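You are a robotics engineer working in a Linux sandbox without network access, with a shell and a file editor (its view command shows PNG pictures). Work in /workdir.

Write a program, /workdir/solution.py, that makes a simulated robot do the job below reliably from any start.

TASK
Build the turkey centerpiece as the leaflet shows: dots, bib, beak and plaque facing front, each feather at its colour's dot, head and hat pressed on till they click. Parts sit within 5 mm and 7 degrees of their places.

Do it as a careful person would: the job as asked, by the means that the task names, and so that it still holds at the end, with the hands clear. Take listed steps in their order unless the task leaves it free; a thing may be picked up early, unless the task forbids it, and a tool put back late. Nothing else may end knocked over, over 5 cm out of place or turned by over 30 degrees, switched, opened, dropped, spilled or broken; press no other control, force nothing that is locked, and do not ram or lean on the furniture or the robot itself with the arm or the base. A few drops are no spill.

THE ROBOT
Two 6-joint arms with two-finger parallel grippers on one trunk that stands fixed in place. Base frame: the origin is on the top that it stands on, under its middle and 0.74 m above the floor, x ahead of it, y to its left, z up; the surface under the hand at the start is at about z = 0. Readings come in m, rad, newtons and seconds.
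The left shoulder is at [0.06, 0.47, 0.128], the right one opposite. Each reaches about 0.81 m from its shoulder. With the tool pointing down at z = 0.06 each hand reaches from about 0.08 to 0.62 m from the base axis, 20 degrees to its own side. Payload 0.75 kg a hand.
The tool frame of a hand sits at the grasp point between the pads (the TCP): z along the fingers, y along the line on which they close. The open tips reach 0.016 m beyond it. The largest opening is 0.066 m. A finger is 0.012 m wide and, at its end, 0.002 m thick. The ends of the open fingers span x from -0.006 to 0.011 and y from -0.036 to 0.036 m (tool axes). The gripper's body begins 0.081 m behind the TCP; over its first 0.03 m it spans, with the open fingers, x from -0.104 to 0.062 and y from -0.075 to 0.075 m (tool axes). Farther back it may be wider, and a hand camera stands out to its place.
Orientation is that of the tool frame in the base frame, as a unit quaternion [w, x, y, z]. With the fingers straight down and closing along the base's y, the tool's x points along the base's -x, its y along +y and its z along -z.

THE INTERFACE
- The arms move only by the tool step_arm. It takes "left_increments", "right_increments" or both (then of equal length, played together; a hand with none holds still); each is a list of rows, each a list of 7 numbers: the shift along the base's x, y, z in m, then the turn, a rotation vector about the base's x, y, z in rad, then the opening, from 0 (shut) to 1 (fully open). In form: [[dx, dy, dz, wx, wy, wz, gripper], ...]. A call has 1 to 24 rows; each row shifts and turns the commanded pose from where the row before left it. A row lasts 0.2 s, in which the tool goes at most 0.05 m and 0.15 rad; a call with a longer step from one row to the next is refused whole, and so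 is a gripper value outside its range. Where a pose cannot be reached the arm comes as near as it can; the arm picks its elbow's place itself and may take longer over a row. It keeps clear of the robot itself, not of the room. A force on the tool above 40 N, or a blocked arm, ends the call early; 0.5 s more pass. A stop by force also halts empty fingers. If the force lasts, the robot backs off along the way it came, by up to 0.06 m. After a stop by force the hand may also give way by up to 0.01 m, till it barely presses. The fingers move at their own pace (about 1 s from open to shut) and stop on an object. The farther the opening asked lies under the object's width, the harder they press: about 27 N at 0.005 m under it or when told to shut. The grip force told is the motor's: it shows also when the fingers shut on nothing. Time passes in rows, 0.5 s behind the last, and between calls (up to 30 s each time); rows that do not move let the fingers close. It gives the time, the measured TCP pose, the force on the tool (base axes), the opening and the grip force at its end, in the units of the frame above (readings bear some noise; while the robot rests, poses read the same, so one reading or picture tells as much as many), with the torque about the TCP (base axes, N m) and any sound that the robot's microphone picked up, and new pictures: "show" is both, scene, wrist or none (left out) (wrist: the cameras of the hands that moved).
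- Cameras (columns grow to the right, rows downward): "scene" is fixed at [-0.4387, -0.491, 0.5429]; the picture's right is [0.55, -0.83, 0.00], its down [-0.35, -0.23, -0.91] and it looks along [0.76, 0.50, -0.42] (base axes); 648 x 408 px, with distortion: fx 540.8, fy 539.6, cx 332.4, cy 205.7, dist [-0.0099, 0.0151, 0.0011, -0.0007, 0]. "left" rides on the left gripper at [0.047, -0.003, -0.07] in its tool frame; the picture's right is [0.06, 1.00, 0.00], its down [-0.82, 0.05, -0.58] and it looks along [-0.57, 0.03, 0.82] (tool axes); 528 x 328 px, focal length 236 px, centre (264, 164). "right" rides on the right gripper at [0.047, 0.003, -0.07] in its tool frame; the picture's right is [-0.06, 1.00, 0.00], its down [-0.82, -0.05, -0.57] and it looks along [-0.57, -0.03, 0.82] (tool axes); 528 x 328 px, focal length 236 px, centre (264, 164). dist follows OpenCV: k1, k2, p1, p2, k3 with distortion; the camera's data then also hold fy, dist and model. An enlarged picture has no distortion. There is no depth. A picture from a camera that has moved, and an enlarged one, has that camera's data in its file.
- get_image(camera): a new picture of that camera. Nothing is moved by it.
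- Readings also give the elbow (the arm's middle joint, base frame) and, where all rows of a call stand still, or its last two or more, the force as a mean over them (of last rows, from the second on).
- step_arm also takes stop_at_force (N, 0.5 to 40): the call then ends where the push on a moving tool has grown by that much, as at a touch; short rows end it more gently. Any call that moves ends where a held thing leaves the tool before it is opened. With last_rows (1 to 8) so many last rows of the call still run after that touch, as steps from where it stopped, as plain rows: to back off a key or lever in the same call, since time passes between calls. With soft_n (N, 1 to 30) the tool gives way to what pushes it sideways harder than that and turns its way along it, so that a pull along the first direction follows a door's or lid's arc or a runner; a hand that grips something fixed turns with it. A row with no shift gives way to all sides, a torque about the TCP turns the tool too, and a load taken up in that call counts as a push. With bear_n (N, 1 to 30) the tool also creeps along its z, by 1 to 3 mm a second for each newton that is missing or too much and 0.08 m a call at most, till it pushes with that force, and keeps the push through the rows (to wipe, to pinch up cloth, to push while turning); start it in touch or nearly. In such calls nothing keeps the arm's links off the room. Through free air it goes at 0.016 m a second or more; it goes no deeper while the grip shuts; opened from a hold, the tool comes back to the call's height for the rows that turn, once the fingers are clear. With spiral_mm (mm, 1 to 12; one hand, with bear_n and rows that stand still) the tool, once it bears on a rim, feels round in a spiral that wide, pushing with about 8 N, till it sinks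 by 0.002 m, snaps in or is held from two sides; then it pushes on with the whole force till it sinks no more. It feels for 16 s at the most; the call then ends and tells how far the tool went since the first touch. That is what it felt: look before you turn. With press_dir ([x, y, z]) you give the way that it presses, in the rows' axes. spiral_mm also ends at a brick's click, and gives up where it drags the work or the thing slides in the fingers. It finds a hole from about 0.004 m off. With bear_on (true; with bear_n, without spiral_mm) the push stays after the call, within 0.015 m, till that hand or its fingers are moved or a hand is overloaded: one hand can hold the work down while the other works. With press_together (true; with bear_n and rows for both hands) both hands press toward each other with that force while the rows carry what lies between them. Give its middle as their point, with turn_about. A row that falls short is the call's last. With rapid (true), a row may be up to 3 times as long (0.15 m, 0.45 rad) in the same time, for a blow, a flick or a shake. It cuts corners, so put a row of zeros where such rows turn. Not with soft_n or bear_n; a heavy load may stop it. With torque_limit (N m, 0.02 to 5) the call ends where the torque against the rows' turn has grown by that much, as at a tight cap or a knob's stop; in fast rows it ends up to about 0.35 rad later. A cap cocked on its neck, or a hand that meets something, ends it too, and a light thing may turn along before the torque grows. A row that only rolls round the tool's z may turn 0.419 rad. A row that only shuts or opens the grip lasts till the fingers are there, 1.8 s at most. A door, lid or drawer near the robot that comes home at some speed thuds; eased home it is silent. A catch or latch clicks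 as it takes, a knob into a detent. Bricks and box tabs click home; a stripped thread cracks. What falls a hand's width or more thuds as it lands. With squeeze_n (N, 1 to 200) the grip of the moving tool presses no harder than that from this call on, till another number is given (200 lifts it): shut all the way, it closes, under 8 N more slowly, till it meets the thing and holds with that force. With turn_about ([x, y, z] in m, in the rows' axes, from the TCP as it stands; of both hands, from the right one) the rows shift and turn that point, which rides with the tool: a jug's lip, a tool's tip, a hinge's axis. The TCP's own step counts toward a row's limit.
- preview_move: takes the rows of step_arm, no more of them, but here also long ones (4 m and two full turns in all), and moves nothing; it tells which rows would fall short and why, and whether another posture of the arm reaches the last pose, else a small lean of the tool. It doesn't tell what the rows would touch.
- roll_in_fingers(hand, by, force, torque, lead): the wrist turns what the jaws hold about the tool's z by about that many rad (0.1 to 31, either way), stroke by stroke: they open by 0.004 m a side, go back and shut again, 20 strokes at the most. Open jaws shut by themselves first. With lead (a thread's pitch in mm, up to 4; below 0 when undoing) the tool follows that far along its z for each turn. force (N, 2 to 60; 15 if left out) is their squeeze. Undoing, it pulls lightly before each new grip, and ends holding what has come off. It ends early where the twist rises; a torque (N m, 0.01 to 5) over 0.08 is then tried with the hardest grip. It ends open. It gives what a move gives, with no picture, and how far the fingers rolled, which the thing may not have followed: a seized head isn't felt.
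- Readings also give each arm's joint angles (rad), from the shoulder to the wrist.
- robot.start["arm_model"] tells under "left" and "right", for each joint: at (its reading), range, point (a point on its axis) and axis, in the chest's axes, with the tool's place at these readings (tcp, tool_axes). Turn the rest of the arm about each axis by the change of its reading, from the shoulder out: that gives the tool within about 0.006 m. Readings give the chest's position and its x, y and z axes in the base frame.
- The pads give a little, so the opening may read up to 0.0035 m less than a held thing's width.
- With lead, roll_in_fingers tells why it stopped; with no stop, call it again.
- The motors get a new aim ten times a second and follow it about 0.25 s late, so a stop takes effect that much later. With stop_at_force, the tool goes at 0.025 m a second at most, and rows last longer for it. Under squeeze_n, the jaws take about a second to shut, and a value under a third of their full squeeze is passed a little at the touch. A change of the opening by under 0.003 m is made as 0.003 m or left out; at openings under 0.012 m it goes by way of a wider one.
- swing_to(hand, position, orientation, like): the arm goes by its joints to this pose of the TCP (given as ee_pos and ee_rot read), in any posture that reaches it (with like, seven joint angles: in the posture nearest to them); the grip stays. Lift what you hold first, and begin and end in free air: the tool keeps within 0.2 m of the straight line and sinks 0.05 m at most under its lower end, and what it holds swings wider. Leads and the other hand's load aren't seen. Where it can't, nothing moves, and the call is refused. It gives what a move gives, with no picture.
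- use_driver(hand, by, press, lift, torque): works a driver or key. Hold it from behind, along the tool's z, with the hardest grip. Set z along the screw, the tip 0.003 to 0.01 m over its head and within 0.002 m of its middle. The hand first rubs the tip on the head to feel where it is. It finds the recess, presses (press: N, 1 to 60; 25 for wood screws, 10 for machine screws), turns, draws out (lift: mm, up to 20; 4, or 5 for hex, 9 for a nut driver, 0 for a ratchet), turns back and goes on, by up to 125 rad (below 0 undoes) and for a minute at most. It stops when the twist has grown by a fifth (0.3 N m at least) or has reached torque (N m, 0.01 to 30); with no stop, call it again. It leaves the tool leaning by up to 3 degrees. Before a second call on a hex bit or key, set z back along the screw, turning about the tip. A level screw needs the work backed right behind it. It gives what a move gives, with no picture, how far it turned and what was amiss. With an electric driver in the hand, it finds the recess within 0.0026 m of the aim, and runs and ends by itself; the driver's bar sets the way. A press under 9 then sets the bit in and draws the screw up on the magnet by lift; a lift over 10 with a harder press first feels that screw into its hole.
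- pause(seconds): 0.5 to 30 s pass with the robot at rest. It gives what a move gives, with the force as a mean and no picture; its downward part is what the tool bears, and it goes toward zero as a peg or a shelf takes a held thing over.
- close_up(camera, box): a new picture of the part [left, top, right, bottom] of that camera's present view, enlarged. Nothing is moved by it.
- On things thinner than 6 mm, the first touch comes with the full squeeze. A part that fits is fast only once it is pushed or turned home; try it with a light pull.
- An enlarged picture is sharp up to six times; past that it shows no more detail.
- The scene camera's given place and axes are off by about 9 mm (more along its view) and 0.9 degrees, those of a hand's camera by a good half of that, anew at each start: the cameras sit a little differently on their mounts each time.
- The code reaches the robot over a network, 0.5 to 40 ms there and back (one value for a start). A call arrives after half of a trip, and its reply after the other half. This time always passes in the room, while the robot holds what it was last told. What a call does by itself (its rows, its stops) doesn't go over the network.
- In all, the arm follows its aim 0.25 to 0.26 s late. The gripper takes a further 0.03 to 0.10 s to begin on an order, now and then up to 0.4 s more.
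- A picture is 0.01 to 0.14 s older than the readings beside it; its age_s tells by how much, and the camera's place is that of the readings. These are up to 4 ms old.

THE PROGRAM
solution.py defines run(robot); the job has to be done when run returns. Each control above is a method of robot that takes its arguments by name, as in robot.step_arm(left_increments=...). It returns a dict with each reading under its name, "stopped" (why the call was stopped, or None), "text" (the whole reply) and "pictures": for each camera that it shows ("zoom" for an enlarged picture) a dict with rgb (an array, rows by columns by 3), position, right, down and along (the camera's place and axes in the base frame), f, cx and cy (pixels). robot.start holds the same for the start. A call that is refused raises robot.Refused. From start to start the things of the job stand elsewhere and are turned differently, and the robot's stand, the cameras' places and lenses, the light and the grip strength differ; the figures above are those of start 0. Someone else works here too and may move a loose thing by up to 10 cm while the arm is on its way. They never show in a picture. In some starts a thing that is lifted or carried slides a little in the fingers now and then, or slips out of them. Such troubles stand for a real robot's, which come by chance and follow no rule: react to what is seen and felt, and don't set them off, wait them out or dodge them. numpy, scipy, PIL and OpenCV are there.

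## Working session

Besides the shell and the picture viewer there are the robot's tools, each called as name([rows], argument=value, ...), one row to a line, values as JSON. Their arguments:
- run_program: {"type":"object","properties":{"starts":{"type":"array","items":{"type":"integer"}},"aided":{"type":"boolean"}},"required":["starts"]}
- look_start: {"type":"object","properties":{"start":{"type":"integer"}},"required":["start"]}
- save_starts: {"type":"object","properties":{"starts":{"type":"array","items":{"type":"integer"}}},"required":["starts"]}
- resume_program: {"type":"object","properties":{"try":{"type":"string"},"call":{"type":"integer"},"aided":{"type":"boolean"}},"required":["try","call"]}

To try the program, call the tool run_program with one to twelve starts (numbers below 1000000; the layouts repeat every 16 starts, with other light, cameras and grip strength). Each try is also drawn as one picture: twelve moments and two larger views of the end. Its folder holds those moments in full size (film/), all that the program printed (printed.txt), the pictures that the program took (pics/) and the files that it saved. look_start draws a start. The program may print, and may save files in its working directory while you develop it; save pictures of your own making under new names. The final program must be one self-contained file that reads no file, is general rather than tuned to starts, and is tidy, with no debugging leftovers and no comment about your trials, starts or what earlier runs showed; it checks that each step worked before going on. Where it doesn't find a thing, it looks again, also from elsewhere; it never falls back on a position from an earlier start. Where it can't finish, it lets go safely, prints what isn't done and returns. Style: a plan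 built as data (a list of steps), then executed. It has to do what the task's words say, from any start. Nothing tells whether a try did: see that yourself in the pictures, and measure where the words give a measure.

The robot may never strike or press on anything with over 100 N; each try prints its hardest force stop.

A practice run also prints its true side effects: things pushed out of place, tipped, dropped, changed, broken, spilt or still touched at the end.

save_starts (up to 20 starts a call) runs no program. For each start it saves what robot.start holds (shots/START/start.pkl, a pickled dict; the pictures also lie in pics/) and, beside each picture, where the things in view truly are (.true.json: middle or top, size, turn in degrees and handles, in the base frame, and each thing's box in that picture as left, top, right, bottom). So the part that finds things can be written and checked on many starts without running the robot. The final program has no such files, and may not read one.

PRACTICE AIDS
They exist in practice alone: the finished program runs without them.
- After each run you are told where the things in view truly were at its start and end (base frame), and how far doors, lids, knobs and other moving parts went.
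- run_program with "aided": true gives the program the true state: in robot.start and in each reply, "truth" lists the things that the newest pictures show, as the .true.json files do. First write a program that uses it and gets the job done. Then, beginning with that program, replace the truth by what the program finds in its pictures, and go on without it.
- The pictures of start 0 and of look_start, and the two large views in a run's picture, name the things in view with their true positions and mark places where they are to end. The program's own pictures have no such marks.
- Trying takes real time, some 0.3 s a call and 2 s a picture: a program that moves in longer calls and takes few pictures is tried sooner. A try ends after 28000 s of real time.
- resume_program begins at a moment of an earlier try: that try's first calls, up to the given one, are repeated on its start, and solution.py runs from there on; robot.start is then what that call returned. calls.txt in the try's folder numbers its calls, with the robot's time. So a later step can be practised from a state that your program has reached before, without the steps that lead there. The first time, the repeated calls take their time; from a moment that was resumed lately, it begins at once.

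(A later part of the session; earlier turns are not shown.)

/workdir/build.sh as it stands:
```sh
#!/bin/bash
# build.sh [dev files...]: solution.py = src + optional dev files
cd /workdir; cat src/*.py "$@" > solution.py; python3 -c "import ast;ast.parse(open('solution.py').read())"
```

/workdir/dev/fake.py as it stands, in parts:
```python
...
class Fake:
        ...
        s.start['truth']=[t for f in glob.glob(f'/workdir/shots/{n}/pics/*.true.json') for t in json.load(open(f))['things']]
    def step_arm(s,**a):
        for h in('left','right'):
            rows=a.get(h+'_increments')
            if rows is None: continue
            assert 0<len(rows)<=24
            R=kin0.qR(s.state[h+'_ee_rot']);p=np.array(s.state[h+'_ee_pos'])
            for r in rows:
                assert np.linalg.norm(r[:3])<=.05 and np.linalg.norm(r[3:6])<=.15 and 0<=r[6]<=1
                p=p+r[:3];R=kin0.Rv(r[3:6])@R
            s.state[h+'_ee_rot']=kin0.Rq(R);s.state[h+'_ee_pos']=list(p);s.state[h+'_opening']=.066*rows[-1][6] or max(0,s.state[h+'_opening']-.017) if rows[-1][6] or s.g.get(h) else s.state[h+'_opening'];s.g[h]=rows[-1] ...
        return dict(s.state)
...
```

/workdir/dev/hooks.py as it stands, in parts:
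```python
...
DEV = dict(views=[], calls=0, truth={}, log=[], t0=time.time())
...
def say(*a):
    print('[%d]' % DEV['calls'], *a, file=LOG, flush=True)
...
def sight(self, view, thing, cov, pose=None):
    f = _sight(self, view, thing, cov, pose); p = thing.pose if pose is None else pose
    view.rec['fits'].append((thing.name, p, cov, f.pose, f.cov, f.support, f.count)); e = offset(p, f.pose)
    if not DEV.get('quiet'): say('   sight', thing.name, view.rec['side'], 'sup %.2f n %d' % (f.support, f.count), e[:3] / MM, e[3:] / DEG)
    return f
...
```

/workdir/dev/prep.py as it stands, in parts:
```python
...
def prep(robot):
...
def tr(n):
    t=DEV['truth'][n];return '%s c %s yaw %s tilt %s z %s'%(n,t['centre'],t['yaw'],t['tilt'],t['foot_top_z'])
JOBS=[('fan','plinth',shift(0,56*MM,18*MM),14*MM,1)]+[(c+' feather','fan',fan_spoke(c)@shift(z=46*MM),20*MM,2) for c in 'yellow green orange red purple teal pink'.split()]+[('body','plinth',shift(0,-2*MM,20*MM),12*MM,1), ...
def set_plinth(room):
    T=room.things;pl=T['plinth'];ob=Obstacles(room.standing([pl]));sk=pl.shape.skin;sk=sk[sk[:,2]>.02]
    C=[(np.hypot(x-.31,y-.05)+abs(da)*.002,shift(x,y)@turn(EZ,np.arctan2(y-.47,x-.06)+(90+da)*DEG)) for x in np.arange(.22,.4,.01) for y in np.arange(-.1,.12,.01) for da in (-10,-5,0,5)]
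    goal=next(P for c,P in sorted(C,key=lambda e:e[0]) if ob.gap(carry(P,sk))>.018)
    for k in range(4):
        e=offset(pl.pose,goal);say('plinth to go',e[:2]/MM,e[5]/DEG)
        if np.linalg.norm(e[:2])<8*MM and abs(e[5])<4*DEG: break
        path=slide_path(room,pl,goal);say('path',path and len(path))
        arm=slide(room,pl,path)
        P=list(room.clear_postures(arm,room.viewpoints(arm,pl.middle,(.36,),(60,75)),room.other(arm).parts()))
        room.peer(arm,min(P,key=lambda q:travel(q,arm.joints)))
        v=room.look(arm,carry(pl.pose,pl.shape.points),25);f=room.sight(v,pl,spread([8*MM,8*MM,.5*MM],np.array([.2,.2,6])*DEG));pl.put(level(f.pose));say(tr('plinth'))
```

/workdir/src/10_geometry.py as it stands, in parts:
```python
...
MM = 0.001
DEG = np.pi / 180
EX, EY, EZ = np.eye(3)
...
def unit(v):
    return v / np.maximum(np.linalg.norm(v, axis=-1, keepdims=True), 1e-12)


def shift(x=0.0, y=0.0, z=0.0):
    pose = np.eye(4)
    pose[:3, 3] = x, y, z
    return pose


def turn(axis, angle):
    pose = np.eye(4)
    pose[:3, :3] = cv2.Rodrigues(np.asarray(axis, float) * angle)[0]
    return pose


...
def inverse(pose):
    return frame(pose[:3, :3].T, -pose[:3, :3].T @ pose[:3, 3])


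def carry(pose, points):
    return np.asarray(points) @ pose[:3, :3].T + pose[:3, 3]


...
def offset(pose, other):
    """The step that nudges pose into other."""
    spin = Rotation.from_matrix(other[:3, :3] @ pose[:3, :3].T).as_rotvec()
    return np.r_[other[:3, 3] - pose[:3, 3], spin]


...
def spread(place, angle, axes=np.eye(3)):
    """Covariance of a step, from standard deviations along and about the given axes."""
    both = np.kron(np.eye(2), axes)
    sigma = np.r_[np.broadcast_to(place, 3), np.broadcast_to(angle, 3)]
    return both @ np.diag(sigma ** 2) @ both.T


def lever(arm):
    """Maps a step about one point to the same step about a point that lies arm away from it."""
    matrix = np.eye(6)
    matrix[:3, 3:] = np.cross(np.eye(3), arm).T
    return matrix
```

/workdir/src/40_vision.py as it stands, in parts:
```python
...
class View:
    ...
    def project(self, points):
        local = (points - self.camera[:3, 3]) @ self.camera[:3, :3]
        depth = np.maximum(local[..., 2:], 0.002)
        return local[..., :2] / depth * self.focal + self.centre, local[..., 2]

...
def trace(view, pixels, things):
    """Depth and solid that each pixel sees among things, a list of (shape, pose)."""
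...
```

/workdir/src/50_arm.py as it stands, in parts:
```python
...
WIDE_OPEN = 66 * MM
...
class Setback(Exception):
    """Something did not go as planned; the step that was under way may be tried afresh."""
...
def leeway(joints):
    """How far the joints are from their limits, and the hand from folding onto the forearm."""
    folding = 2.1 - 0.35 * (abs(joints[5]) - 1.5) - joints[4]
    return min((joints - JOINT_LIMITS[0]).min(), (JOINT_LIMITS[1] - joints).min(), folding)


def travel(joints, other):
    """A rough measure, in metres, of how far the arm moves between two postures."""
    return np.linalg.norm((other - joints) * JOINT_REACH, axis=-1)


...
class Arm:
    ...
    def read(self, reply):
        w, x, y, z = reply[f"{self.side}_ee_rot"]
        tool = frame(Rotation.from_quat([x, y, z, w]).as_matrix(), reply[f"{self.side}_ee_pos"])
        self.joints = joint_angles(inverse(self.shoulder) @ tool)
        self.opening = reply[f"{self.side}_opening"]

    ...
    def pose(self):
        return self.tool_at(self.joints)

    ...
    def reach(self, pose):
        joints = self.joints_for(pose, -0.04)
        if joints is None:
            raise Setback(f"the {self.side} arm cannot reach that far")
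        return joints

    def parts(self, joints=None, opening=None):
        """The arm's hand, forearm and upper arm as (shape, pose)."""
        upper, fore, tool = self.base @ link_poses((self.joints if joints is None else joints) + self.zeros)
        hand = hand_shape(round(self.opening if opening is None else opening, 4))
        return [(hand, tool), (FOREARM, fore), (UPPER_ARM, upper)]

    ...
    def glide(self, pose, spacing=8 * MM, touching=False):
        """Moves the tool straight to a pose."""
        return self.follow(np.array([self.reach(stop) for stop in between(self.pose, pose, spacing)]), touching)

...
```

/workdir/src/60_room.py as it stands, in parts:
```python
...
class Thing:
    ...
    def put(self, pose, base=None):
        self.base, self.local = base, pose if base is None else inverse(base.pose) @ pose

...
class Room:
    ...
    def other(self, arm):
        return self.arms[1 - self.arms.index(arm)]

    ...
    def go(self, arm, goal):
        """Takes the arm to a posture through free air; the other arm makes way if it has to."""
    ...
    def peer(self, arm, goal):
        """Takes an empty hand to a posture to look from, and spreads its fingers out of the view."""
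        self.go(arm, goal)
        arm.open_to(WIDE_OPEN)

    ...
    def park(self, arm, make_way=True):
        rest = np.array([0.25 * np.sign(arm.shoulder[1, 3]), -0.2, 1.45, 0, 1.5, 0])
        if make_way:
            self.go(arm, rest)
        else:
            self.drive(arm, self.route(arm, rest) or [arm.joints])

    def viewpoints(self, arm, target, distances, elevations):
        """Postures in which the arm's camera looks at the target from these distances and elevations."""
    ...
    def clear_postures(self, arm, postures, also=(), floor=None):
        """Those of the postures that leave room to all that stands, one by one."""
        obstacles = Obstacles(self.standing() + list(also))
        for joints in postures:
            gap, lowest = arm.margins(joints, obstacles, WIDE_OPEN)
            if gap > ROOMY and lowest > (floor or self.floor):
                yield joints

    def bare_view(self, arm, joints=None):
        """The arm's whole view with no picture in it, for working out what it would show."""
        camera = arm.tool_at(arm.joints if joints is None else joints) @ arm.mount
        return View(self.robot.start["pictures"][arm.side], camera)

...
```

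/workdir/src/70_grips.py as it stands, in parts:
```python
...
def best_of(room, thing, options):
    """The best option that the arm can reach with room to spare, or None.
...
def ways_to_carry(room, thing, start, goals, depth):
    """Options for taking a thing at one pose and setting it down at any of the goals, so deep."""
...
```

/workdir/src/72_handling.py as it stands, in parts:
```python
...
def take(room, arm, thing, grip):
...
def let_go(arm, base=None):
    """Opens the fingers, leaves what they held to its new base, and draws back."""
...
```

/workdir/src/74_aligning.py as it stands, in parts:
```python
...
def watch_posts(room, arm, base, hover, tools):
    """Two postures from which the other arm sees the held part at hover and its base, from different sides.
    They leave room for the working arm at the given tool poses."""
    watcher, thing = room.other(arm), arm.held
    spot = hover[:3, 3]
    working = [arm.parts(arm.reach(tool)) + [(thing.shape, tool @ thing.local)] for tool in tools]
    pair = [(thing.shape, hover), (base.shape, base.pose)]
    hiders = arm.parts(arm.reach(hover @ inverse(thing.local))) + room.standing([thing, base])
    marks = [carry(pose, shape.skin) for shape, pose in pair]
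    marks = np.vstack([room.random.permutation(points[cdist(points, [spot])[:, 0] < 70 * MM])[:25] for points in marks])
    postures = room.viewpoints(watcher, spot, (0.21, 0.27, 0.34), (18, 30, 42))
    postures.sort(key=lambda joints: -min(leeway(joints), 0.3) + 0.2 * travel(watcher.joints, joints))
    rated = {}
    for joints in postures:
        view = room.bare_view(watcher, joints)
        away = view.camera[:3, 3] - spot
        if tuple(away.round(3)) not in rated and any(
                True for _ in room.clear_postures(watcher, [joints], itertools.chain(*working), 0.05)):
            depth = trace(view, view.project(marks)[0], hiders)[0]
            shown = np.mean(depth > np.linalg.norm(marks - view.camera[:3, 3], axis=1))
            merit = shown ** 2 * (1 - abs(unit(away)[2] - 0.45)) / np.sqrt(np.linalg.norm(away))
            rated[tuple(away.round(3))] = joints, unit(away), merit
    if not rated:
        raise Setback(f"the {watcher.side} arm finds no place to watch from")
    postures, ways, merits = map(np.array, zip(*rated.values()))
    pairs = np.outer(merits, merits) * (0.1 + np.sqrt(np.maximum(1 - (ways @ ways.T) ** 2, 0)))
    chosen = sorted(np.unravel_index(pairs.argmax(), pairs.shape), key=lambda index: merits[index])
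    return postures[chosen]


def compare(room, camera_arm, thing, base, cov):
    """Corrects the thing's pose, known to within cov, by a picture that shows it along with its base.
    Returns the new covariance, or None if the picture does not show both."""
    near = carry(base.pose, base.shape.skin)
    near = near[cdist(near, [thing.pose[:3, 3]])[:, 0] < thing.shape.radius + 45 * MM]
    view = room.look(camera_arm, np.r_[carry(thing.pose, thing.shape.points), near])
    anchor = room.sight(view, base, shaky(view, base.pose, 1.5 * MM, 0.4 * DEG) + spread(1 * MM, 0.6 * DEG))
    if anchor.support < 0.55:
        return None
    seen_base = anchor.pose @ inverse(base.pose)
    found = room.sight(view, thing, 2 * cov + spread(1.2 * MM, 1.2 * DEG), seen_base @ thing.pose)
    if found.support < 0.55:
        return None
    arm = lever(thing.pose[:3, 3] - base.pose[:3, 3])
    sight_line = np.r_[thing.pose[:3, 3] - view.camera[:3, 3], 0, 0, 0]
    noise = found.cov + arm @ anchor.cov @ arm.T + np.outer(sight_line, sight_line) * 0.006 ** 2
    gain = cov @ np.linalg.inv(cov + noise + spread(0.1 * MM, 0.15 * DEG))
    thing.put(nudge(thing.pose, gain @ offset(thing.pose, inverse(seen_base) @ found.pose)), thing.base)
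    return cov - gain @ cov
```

run_program(starts=[16,17,18], aided=true)

```text
start 16: the program ran to its end; ended at 414 s after 266 calls; force stops 0; side effects: none; picture: runs/012_start16/film.png
truly, at the start (base frame, m): turkey plinth middle [0.206, 0.073, 0.016], turned 35.0 degrees; tail fan middle [0.428, -0.274, 0.041], turned -85.0 degrees; purple feather middle [0.451, 0.388, 0.066], turned -106.0 degrees; red feather middle [0.356, 0.384, 0.066], turned -106.0 degrees; orange feather middle [0.391, 0.503, 0.066], turned -106.0 degrees; yellow feather middle [0.434, 0.329, 0.066], turned -106.0 degrees; green feather middle [0.339, 0.324, 0.066], turned -106.0 degrees; teal feather middle [0.469, 0.448, 0.066], turned -106.0 degrees; pink feather middle [0.373, 0.443, 0.066], turned -106.0 degrees; turkey body middle [0.488, -0.025, 0.045], turned -89.0 degrees; thanks plaque middle [0.203, -0.305, 0.018], turned 108.0 degrees; turkey head middle [0.321, -0.241, 0.021], turned -143.0 degrees; pilgrim hat middle [0.455, -0.403, 0.014], turned 169.0 degrees; feather holder middle [0.408, 0.401, 0.013], turned -106.0 degrees; turkey leaflet middle [0.682, 0.276, 0.133], turned -99.0 degrees
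truly, at the end (base frame, m): turkey plinth middle [0.206, 0.073, 0.016], turned 35.0 degrees; tail fan middle [0.428, -0.274, 0.041], turned -85.0 degrees; purple feather middle [0.451, 0.388, 0.066], turned -106.0 degrees; red feather middle [0.356, 0.384, 0.066], turned -106.0 degrees; orange feather middle [0.391, 0.503, 0.066], turned -106.0 degrees; yellow feather middle [0.434, 0.329, 0.066], turned -106.0 degrees; green feather middle [0.339, 0.324, 0.066], turned -106.0 degrees; teal feather middle [0.469, 0.448, 0.066], turned -106.0 degrees; pink feather middle [0.373, 0.443, 0.066], turned -106.0 degrees; turkey body middle [0.488, -0.025, 0.045], turned -89.0 degrees; thanks plaque middle [0.203, -0.305, 0.018], turned 108.0 degrees; turkey head middle [0.321, -0.241, 0.021], turned -143.0 degrees; feather holder middle [0.408, 0.401, 0.013], turned -106.0 degrees

start 17: the program ran to its end; ended at 401 s after 264 calls; force stops 0; side effects: none; picture: runs/012_start17/film.png
truly, at the start (base frame, m): turkey plinth middle [0.353, 0.12, 0.016], turned -122.0 degrees; tail fan middle [0.411, -0.227, 0.041], turned -81.0 degrees; purple feather middle [0.322, 0.404, 0.066], turned -83.0 degrees; red feather middle [0.236, 0.362, 0.066], turned -83.0 degrees; orange feather middle [0.217, 0.479, 0.065], turned -83.0 degrees; yellow feather middle [0.329, 0.342, 0.066], turned -83.0 degrees; green feather middle [0.243, 0.301, 0.066], turned -83.0 degrees; teal feather middle [0.315, 0.465, 0.066], turned -83.0 degrees; pink feather middle [0.23, 0.418, 0.066], turned -83.0 degrees; turkey body middle [0.468, -0.095, 0.045], turned -152.0 degrees; thanks plaque middle [0.234, -0.115, 0.018], turned -124.0 degrees; turkey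 head middle [0.325, -0.114, 0.021], turned -76.0 degrees; pilgrim hat middle [0.308, -0.264, 0.014], turned -33.0 degrees; feather holder middle [0.277, 0.398, 0.013], turned -83.0 degrees; yellow tempera bottle middle [0.735, -0.35, 0.071], turned 0.0 degrees; brown tempera bottle middle [0.755, -0.44, 0.071], turned 0.0 degrees
truly, at the end (base frame, m): turkey plinth middle [0.353, 0.12, 0.016], turned -122.0 degrees; tail fan middle [0.411, -0.227, 0.041], turned -81.0 degrees; purple feather middle [0.322, 0.404, 0.066], turned -83.0 degrees; red feather middle [0.236, 0.362, 0.066], turned -83.0 degrees; orange feather middle [0.217, 0.479, 0.065], turned -83.0 degrees; yellow feather middle [0.329, 0.342, 0.066], turned -83.0 degrees; green feather middle [0.243, 0.301, 0.066], turned -83.0 degrees; teal feather middle [0.315, 0.465, 0.066], turned -83.0 degrees; pink feather middle [0.23, 0.418, 0.066], turned -83.0 degrees; turkey body middle [0.468, -0.095, 0.045], turned -152.0 degrees; thanks plaque middle [0.234, -0.115, 0.018], turned -124.0 degrees; turkey head middle [0.325, -0.114, 0.021], turned -76.0 degrees; pilgrim hat middle [0.308, -0.264, 0.014], turned -33.0 degrees; feather holder middle [0.277, 0.398, 0.013], turned -83.0 degrees; turkey leaflet middle [0.636, 0.509, 0.133], turned -81.0 degrees

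start 18: the program ran to its end; ended at 407 s after 264 calls; force stops 0; side effects: none; picture: runs/012_start18/film.png
truly, at the start (base frame, m): turkey plinth middle [0.262, -0.075, 0.016], turned 177.0 degrees; tail fan middle [0.376, -0.269, 0.041], turned -85.0 degrees; purple feather middle [0.371, 0.201, 0.066], turned -118.0 degrees; red feather middle [0.277, 0.216, 0.066], turned -118.0 degrees; orange feather middle [0.336, 0.325, 0.066], turned -118.0 degrees; yellow feather middle [0.341, 0.146, 0.066], turned -118.0 degrees; green feather middle [0.247, 0.162, 0.066], turned -118.0 degrees; teal feather middle [0.4, 0.255, 0.066], turned -118.0 degrees; pink feather middle [0.306, 0.271, 0.066], turned -118.0 degrees; turkey body middle [0.524, -0.294, 0.045], turned 156.0 degrees; turkey head middle [0.265, -0.228, 0.021], turned -22.0 degrees; pilgrim hat middle [0.268, -0.367, 0.014], turned 84.0 degrees; feather holder middle [0.331, 0.222, 0.013], turned -118.0 degrees; turkey leaflet middle [0.621, 0.215, 0.133], turned -88.0 degrees; red tempera bottle middle [0.705, -0.41, 0.071], turned 0.0 degrees
truly, at the end (base frame, m): turkey plinth middle [0.262, -0.075, 0.016], turned 177.0 degrees; tail fan middle [0.376, -0.269, 0.041], turned -85.0 degrees; purple feather middle [0.371, 0.201, 0.066], turned -118.0 degrees; red feather middle [0.277, 0.216, 0.066], turned -118.0 degrees; orange feather middle [0.336, 0.325, 0.066], turned -118.0 degrees; yellow feather middle [0.341, 0.146, 0.066], turned -118.0 degrees; green feather middle [0.247, 0.162, 0.066], turned -118.0 degrees; teal feather middle [0.4, 0.255, 0.066], turned -118.0 degrees; pink feather middle [0.306, 0.271, 0.066], turned -118.0 degrees; turkey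 body middle [0.524, -0.294, 0.045], turned 156.0 degrees; thanks plaque middle [0.163, -0.338, 0.018], turned -75.0 degrees; turkey head middle [0.265, -0.228, 0.021], turned -22.0 degrees; pilgrim hat middle [0.268, -0.367, 0.014], turned 84.0 degrees; yellow tempera bottle middle [0.685, -0.5, 0.071], turned 0.0 degrees
```

```bash
cd /workdir; python3 - <<'EOF'
import numpy as np,glob
np.set_printoptions(precision=2,suppress=True,linewidth=200)
D=np.vstack([np.load(f) for f in glob.glob('runs/012_start*/pos.npy')])
for v in range(7):
    d=D[D[:,0]==v];print(v,'lat rms by step',np.array([np.sqrt((d[d[:,1]==s,2]**2).mean()) for s in range(4)]),'ax',np.array([d[d[:,1]==s,3].mean() for s in range(4)]),'joint rms',np.sqrt((d[d[:,1]>1,4:]**2).mean(0)))
EOF
```

```text
0 lat rms by step [3.06 1.92 1.57 1.44] ax [ 0.6   0.51 -0.05  0.21] joint rms [1.79 2.4  5.45 2.13 4.87 2.99]
1 lat rms by step [2.82 1.44 1.02 1.16] ax [0.76 0.71 0.13 0.14] joint rms [1.95 3.74 6.56 2.36 5.06 2.12]
2 lat rms by step [2.53 1.74 1.21 0.77] ax [ 0.23  0.66  0.03 -0.45] joint rms [1.95 3.08 3.57 2.27 3.52 2.22]
3 lat rms by step [2.77 1.65 1.34 1.32] ax [0.44 1.14 0.25 0.54] joint rms [2.04 3.48 5.93 2.56 4.92 2.65]
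4 lat rms by step [2.61 1.59 1.45 1.03] ax [0.63 0.43 0.25 0.32] joint rms [2.01 3.06 4.84 2.3  3.92 2.7 ]
5 lat rms by step [2.4  2.01 1.32 1.07] ax [ 0.57  0.83  0.57 -0.13] joint rms [1.83 3.   5.54 2.01 5.1  2.19]
6 lat rms by step [2.8  1.42 0.85 1.51] ax [-1.33  0.73 -0.48 -0.13] joint rms [1.7  2.63 6.08 1.86 5.3  2.57]
```

```bash
cd /workdir
python3 - <<'EOF'
s=open('src/74_aligning.py').read()
a=s.index("    marks = [carry(pose");b=s.index("    postures, ways, merits")
s=s[:a]+'''    marks = [carry(pose, shape.skin) for shape, pose in pair]
    marks = np.vstack([room.random.permutation(points[cdist(points, [spot])[:, 0] < 70 * MM])[:20] for points in marks])
    postures = room.viewpoints(watcher, spot, (0.22, 0.29), (22, 34, 46))
    rated = []
    for joints in room.clear_postures(watcher, postures, itertools.chain(*working), 0.05):
        view = room.bare_view(watcher, joints)
        away = view.camera[:3, 3] - spot
        depth = trace(view, view.project(marks)[0], hiders + watcher.parts(joints, WIDE_OPEN)[:1])[0]
        shown = np.mean(depth > np.linalg.norm(marks - view.camera[:3, 3], axis=1))
        slant = 1 - abs(unit(away)[2] - 0.55) - 0.4 * (unit(away) @ hover[:3, 0]) ** 4
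        ease = 1 + 0.3 * min(leeway(joints), 0.3) - 0.1 * travel(watcher.joints, joints)
        rated.append((joints, unit(away), shown ** 2 * slant * ease / np.sqrt(np.linalg.norm(away))))
    if not rated:
        raise Setback(f"the {watcher.side} arm finds no place to watch from")
'''+s[b:]
s=s.replace("zip(*rated.values())","zip(*rated)")
a=s.index("    if anchor.support < 0.55");b=s.index("    gain = cov @")
s=s[:a]+'''    if anchor.support < 0.35:
        return None
    seen_base, arm = anchor.pose @ inverse(base.pose), lever(thing.pose[:3, 3] - base.pose[:3, 3])
    sight_line = np.r_[thing.pose[:3, 3] - view.camera[:3, 3], 0, 0, 0]
    noise = arm @ anchor.cov @ arm.T + np.outer(sight_line, sight_line) * 0.006 ** 2
    found = room.sight(view, thing, 1.5 * (cov + noise) + spread(0.8 * MM, 0.6 * DEG), seen_base @ thing.pose)
    if found.support < 0.35:
        return None
    noise += found.cov
'''+s[b:]
open('src/74_aligning.py','w').write(s)
s=open('dev/prep.py').read()
s=s.replace("shift(0,56*MM,18*MM),14*MM","shift(0,56*MM,21*MM),11*MM").replace("shift(z=46*MM),20*MM","shift(z=43*MM),23*MM").replace("20*MM),12*MM","21*MM),11*MM")
s=s.replace("<8*MM and abs(e[5])<4*DEG","<16*MM and abs(e[5])<7*DEG")
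open('dev/prep.py','w').write(s)
EOF
cat > dev/e7.py <<'EOF'
class Job:
  def __init__(s,room,n,b,seat,d,sym):
    T=room.things;s.room=room;thing,base=s.thing,s.base=T[n],T[b];s.d=d
    o=best_of(room,thing,ways_to_carry(room,thing,thing.pose,[base.pose@seat@turn(EZ,k*2*np.pi/sym) for k in range(sym)],d))
    arm,grip,tools,goal=o;s.arm=arm;w=s.w=room.other(arm);say('==',n,arm.side,'lean %.0f'%np.degrees(np.arccos(-grip.pose[2,2])))
    s.seat=inverse(base.pose)@goal
    room.park(w)
    take(room,arm,thing,grip);say('opening',arm.opening,'for',grip.width,DEV['last'][arm.side+'_grasp_force'])
    arm.glide(thing.pose@shift(z=(45 if 'feather' in n else 30)*MM)@grip.pose)
    s.posts=posts=watch_posts(room,arm,base,goal@shift(z=d+8*MM),tools[:4])
    room.go(arm,arm.reach(tools[0]));room.peer(w,posts[0])
    s.cov=spread([1.5*MM,1*MM,1.5*MM],np.array([1,2,1])*DEG,goal[:3,:3])
    s.cmp(w);s.move(d+12*MM);s.cmp(w);room.peer(w,posts[1]);s.cmp(w);s.cmp(arm)
  @property
  def goal(s): return s.base.pose@s.seat
  def move(s,z,off=(0,0),touching=False,spacing=8*MM):
    s.arm.glide(s.goal@shift(*off,z)@inverse(s.thing.local),spacing,touching);s.cov=s.cov+spread(.2*MM,.1*DEG)
  def cmp(s,a):
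    p=s.thing.pose;c=compare(s.room,a,s.thing,s.base,s.cov)
    if c is None: say('  cmp failed',a.side);return
    s.cov=c;R=s.goal[:3,:3];e=offset(p,s.thing.pose);say('  cmp',a.side,e[:3]@R/MM,e[3:]@R/DEG,'sd',np.sqrt(np.diag(R.T@c[:3,:3]@R))/MM)
  def err(s):
    e=offset(s.goal,s.thing.pose);R=s.goal[:3,:3];return np.r_[e[:3]@R/MM,e[3:]@R/DEG]
  def bear(s,rows,**o):
    arm=s.arm;R=s.goal[:3,:3]
    r=s.room.robot.step_arm(**{arm.side+'_increments':[[*map(float,R@np.array([x,y,0])*MM),0,0,0,0] for x,y in rows]},press_dir=list(map(float,-R[:,2])),**o);arm.read(r)
    arm.aim=arm.joints;arm.sag=np.zeros(6)
    return ' | '.join(l for l in r['text'].split('\n') if not l.startswith(('left_','right_','chest','t:')))[:400]
  def trials(s,n):
    rng=s.room.random;d=s.d
    for k in range(n):
        a=rng.uniform(0,6.28);off=np.array([np.cos(a),np.sin(a)])*rng.uniform(1,2.2)*MM;method=k%2
        s.move(d+8*MM,off);s.move(d+5*MM,off);s.move(d+2*MM,off);e0=s.err();t0=DEV['last']['t']
        if method==0: txt=s.bear([(0,0)]*2,bear_n=8,spiral_mm=6)
        else:
            txt=s.bear([(0,0)]*4,bear_n=3);say('    touch',s.err(),txt)
            for R in (3,4.5,6):
                if s.err()[2]<d/MM-3: break
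                ang=np.linspace(0,4*np.pi,23);P=np.r_[[[0,0]],np.c_[np.cos(ang),np.sin(ang)]*R,[[0,0]]]
                txt=s.bear(np.diff(P,axis=0),bear_n=3);say('    wipe',R,s.err(),txt)
        e=s.err();say('  TRIAL',s.thing.kind,'spiral' if method==0 else 'wipe','from',e0[:3],'to',e,'IN' if e[2]<d/MM-3 else 'OUT','%.0fs'%(DEV['last']['t']-t0),txt,tr(s.base.name))
        s.arm.glide(s.thing.pose@shift(z=(d+12*MM-e[2]*MM))@inverse(s.thing.local),4*MM,True);s.move(d+12*MM)
        s.cov=s.cov+spread(1*MM,1*DEG);s.cmp(s.w);s.cmp(s.arm)
  def finish(s):
    d=s.d
    for k in range(3):
        s.move(d+8*MM);s.move(d+5*MM);s.move(d+2*MM);s.move(d-6*MM,touching=True,spacing=3*MM);say('  plain',s.err())
        if s.err()[2]>d/MM-3: say(s.bear([(0,0)]*2,bear_n=8,spiral_mm=6),s.err())
        if s.err()[2]<d/MM-3: break
    s.arm.glide(s.thing.pose@shift(z=-s.err()[2]*MM-4*MM)@inverse(s.thing.local),3*MM,True);say('  down',s.err())
    let_go(s.arm,s.base);s.thing.put(s.goal,s.base);s.cov=spread(1*MM,2*DEG);s.cmp(s.w);say('  END',s.err(),tr(s.thing.name))
def run2(robot):
    room=prep(robot);set_plinth(room)
    for i in (0,1,5):
        j=Job(room,*JOBS[i]);j.trials(6);j.finish()
EOF
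./build.sh dev/hooks.py dev/prep.py dev/e7.py; sed -i 's/def step_arm(s,\*\*a):/def step_arm(s,**a):\n        s.state["t"]=0/' dev/fake.py; python3 dev/fake.py 0; tail -3 /tmp/fake/dev.txt
```

```text
[347]   cmp right [0. 0. 0.] [0. 0. 0.] sd [0.36 0.58 0.73]
[347]   END [0. 0. 0. 0. 0. 0.] purple feather c [0.451, 0.388, 0.066] yaw -106.0 tilt 0 z [0.006, 0.125]
[347] cpu 5 s, wall 4 s
```

run_program(starts=[0,5,8,14], aided=true)

```text
start 0: the program ran to its end; ended at 846 s after 348 calls; force stops 0; side effects: none; picture: runs/013_start0/film.png
truly, at the start (base frame, m): turkey plinth middle [0.206, 0.073, 0.016], turned 35.0 degrees; tail fan middle [0.428, -0.274, 0.041], turned -85.0 degrees; purple feather middle [0.451, 0.388, 0.066], turned -106.0 degrees; red feather middle [0.356, 0.384, 0.066], turned -106.0 degrees; orange feather middle [0.391, 0.503, 0.066], turned -106.0 degrees; yellow feather middle [0.434, 0.329, 0.066], turned -106.0 degrees; green feather middle [0.339, 0.324, 0.066], turned -106.0 degrees; teal feather middle [0.469, 0.448, 0.066], turned -106.0 degrees; pink feather middle [0.373, 0.443, 0.066], turned -106.0 degrees; turkey body middle [0.488, -0.025, 0.045], turned -89.0 degrees; thanks plaque middle [0.203, -0.305, 0.018], turned 108.0 degrees; turkey head middle [0.321, -0.241, 0.021], turned -143.0 degrees; pilgrim hat middle [0.455, -0.403, 0.014], turned 169.0 degrees; feather holder middle [0.408, 0.401, 0.013], turned -106.0 degrees; turkey leaflet middle [0.682, 0.276, 0.133], turned -99.0 degrees
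truly, at the end (base frame, m): turkey plinth middle [0.296, 0.028, 0.016], turned 32.0 degrees; tail fan middle [0.266, 0.075, 0.062], turned 32.0 degrees; purple feather middle [0.187, 0.051, 0.046], turned 30.0 degrees; red feather middle [0.356, 0.384, 0.066], turned -106.0 degrees; orange feather middle [0.391, 0.503, 0.066], turned -106.0 degrees; yellow feather middle [0.224, 0.158, 0.004], turned 32.0 degrees; green feather middle [0.339, 0.324, 0.066], turned -106.0 degrees; teal feather middle [0.469, 0.448, 0.066], turned -106.0 degrees; pink feather middle [0.373, 0.443, 0.066], turned -106.0 degrees; turkey body middle [0.488, -0.025, 0.045], turned -89.0 degrees; thanks plaque middle [0.203, -0.305, 0.018], turned 108.0 degrees; turkey head middle [0.321, -0.241, 0.021], turned -143.0 degrees; pilgrim hat middle [0.455, -0.403, 0.014], turned 169.0 degrees

start 5: the program ran to its end; ended at 854 s after 367 calls; force stops 0; side effects: none; picture: runs/013_start5/film.png
truly, at the start (base frame, m): turkey plinth middle [0.275, 0.09, 0.016], turned 163.0 degrees; tail fan middle [0.472, -0.252, 0.041], turned -112.0 degrees; purple feather middle [0.374, 0.336, 0.066], turned -99.0 degrees; red feather middle [0.281, 0.32, 0.066], turned -99.0 degrees; orange feather middle [0.3, 0.442, 0.066], turned -99.0 degrees; yellow feather middle [0.365, 0.275, 0.066], turned -99.0 degrees; green feather middle [0.271, 0.258, 0.066], turned -99.0 degrees; teal feather middle [0.384, 0.397, 0.066], turned -99.0 degrees; pink feather middle [0.291, 0.381, 0.066], turned -99.0 degrees; turkey body middle [0.101, -0.091, 0.045], turned 137.0 degrees; thanks plaque middle [0.279, -0.153, 0.018], turned -86.0 degrees; turkey head middle [0.336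, -0.214, 0.021], turned -87.0 degrees; pilgrim hat middle [0.435, -0.417, 0.014], turned 27.0 degrees; feather holder middle [0.33, 0.343, 0.013], turned -99.0 degrees; turkey leaflet middle [0.664, 0.428, 0.133], turned -93.0 degrees
truly, at the end (base frame, m): turkey plinth middle [0.323, 0.047, 0.016], turned 36.0 degrees; tail fan middle [0.257, 0.164, 0.009], turned 36.0 degrees; purple feather middle [0.17, 0.026, 0.029], turned -143.0 degrees; red feather middle [0.281, 0.32, 0.066], turned -99.0 degrees; orange feather middle [0.3, 0.442, 0.066], turned -99.0 degrees; yellow feather middle [0.247, 0.045, 0.036], turned -42.0 degrees; green feather middle [0.271, 0.258, 0.066], turned -99.0 degrees; teal feather middle [0.384, 0.397, 0.066], turned -99.0 degrees; pink feather middle [0.291, 0.381, 0.066], turned -99.0 degrees; turkey body middle [0.101, -0.091, 0.045], turned 137.0 degrees; thanks plaque middle [0.279, -0.153, 0.018], turned -86.0 degrees; turkey head middle [0.336, -0.214, 0.021], turned -87.0 degrees; feather holder middle [0.33, 0.343, 0.013], turned -99.0 degrees

start 8: the program ran to its end; ended at 796 s after 347 calls; force stops 0; side effects: none; picture: runs/013_start8/film.png
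truly, at the start (base frame, m): turkey plinth middle [0.262, 0.149, 0.016], turned 2.0 degrees; tail fan middle [0.365, -0.26, 0.041], turned -80.0 degrees; purple feather middle [0.396, 0.469, 0.066], turned -61.0 degrees; red feather middle [0.332, 0.398, 0.066], turned -61.0 degrees; orange feather middle [0.272, 0.507, 0.066], turned -61.0 degrees; yellow feather middle [0.425, 0.414, 0.066], turned -61.0 degrees; green feather middle [0.362, 0.344, 0.066], turned -61.0 degrees; teal feather middle [0.366, 0.523, 0.066], turned -61.0 degrees; pink feather middle [0.302, 0.452, 0.066], turned -61.0 degrees; turkey body middle [0.49, -0.011, 0.045], turned -4.0 degrees; thanks plaque middle [0.178, -0.153, 0.018], turned -54.0 degrees; turkey head middle [0.267, -0.194, 0.021], turned -114.0 degrees; pilgrim hat middle [0.165, -0.368, 0.014], turned -115.0 degrees; feather holder middle [0.356, 0.447, 0.013], turned -61.0 degrees; turkey leaflet middle [0.626, 0.44, 0.133], turned -78.0 degrees
truly, at the end (base frame, m): turkey plinth middle [0.313, 0.033, 0.016], turned 29.0 degrees; tail fan middle [0.25, 0.152, 0.009], turned 27.0 degrees; purple feather middle [0.161, 0.071, 0.014], turned -59.0 degrees; red feather middle [0.331, 0.398, 0.066], turned -61.0 degrees; orange feather middle [0.272, 0.507, 0.066], turned -61.0 degrees; yellow feather middle [0.491, 0.174, 0.004], turned -36.0 degrees; green feather middle [0.361, 0.344, 0.066], turned -61.0 degrees; teal feather middle [0.365, 0.523, 0.066], turned -61.0 degrees; pink feather middle [0.301, 0.452, 0.066], turned -61.0 degrees; turkey body middle [0.49, -0.011, 0.045], turned -4.0 degrees; thanks plaque middle [0.178, -0.153, 0.018], turned -54.0 degrees; turkey head middle [0.267, -0.194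, 0.021], turned -114.0 degrees; pilgrim hat middle [0.165, -0.368, 0.014], turned -115.0 degrees

start 14: the program ran to its end; ended at 750 s after 339 calls; force stops 0; side effects: none; picture: runs/013_start14/film.png
truly, at the start (base frame, m): turkey plinth middle [0.242, 0.034, 0.016], turned 35.0 degrees; tail fan middle [0.469, -0.286, 0.041], turned -80.0 degrees; purple feather middle [0.423, 0.352, 0.066], turned -82.0 degrees; red feather middle [0.338, 0.309, 0.066], turned -82.0 degrees; orange feather middle [0.321, 0.432, 0.066], turned -82.0 degrees; yellow feather middle [0.432, 0.291, 0.066], turned -82.0 degrees; green feather middle [0.347, 0.248, 0.066], turned -82.0 degrees; teal feather middle [0.414, 0.414, 0.066], turned -82.0 degrees; pink feather middle [0.33, 0.37, 0.066], turned -82.0 degrees; turkey body middle [0.465, 0.097, 0.045], turned 55.0 degrees; thanks plaque middle [0.253, -0.287, 0.018], turned -117.0 degrees; turkey head middle [0.347, -0.186, 0.021], turned -80.0 degrees; pilgrim hat middle [0.407, -0.357, 0.014], turned -84.0 degrees; feather holder middle [0.379, 0.346, 0.013], turned -82.0 degrees; turkey leaflet middle [0.682, 0.333, 0.133], turned -84.0 degrees
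truly, at the end (base frame, m): turkey plinth middle [0.298, 0.034, 0.016], turned 29.0 degrees; tail fan middle [0.291, 0.053, 0.041], turned 26.0 degrees; purple feather middle [0.203, 0.064, 0.046], turned 34.0 degrees; red feather middle [0.338, 0.309, 0.066], turned -82.0 degrees; orange feather middle [0.321, 0.432, 0.066], turned -82.0 degrees; yellow feather middle [0.249, 0.174, 0.004], turned 15.0 degrees; green feather middle [0.347, 0.248, 0.066], turned -82.0 degrees; teal feather middle [0.414, 0.414, 0.066], turned -82.0 degrees; pink feather middle [0.33, 0.37, 0.066], turned -82.0 degrees; turkey body middle [0.465, 0.097, 0.045], turned 55.0 degrees; thanks plaque middle [0.253, -0.287, 0.018], turned -117.0 degrees; turkey head middle [0.347, -0.186, 0.021], turned -80.0 degrees; pilgrim hat middle [0.407, -0.357, 0.014], turned -84.0 degrees; feather holder middle [0.378, 0.346, 0.013], turned -82.0 degrees
```

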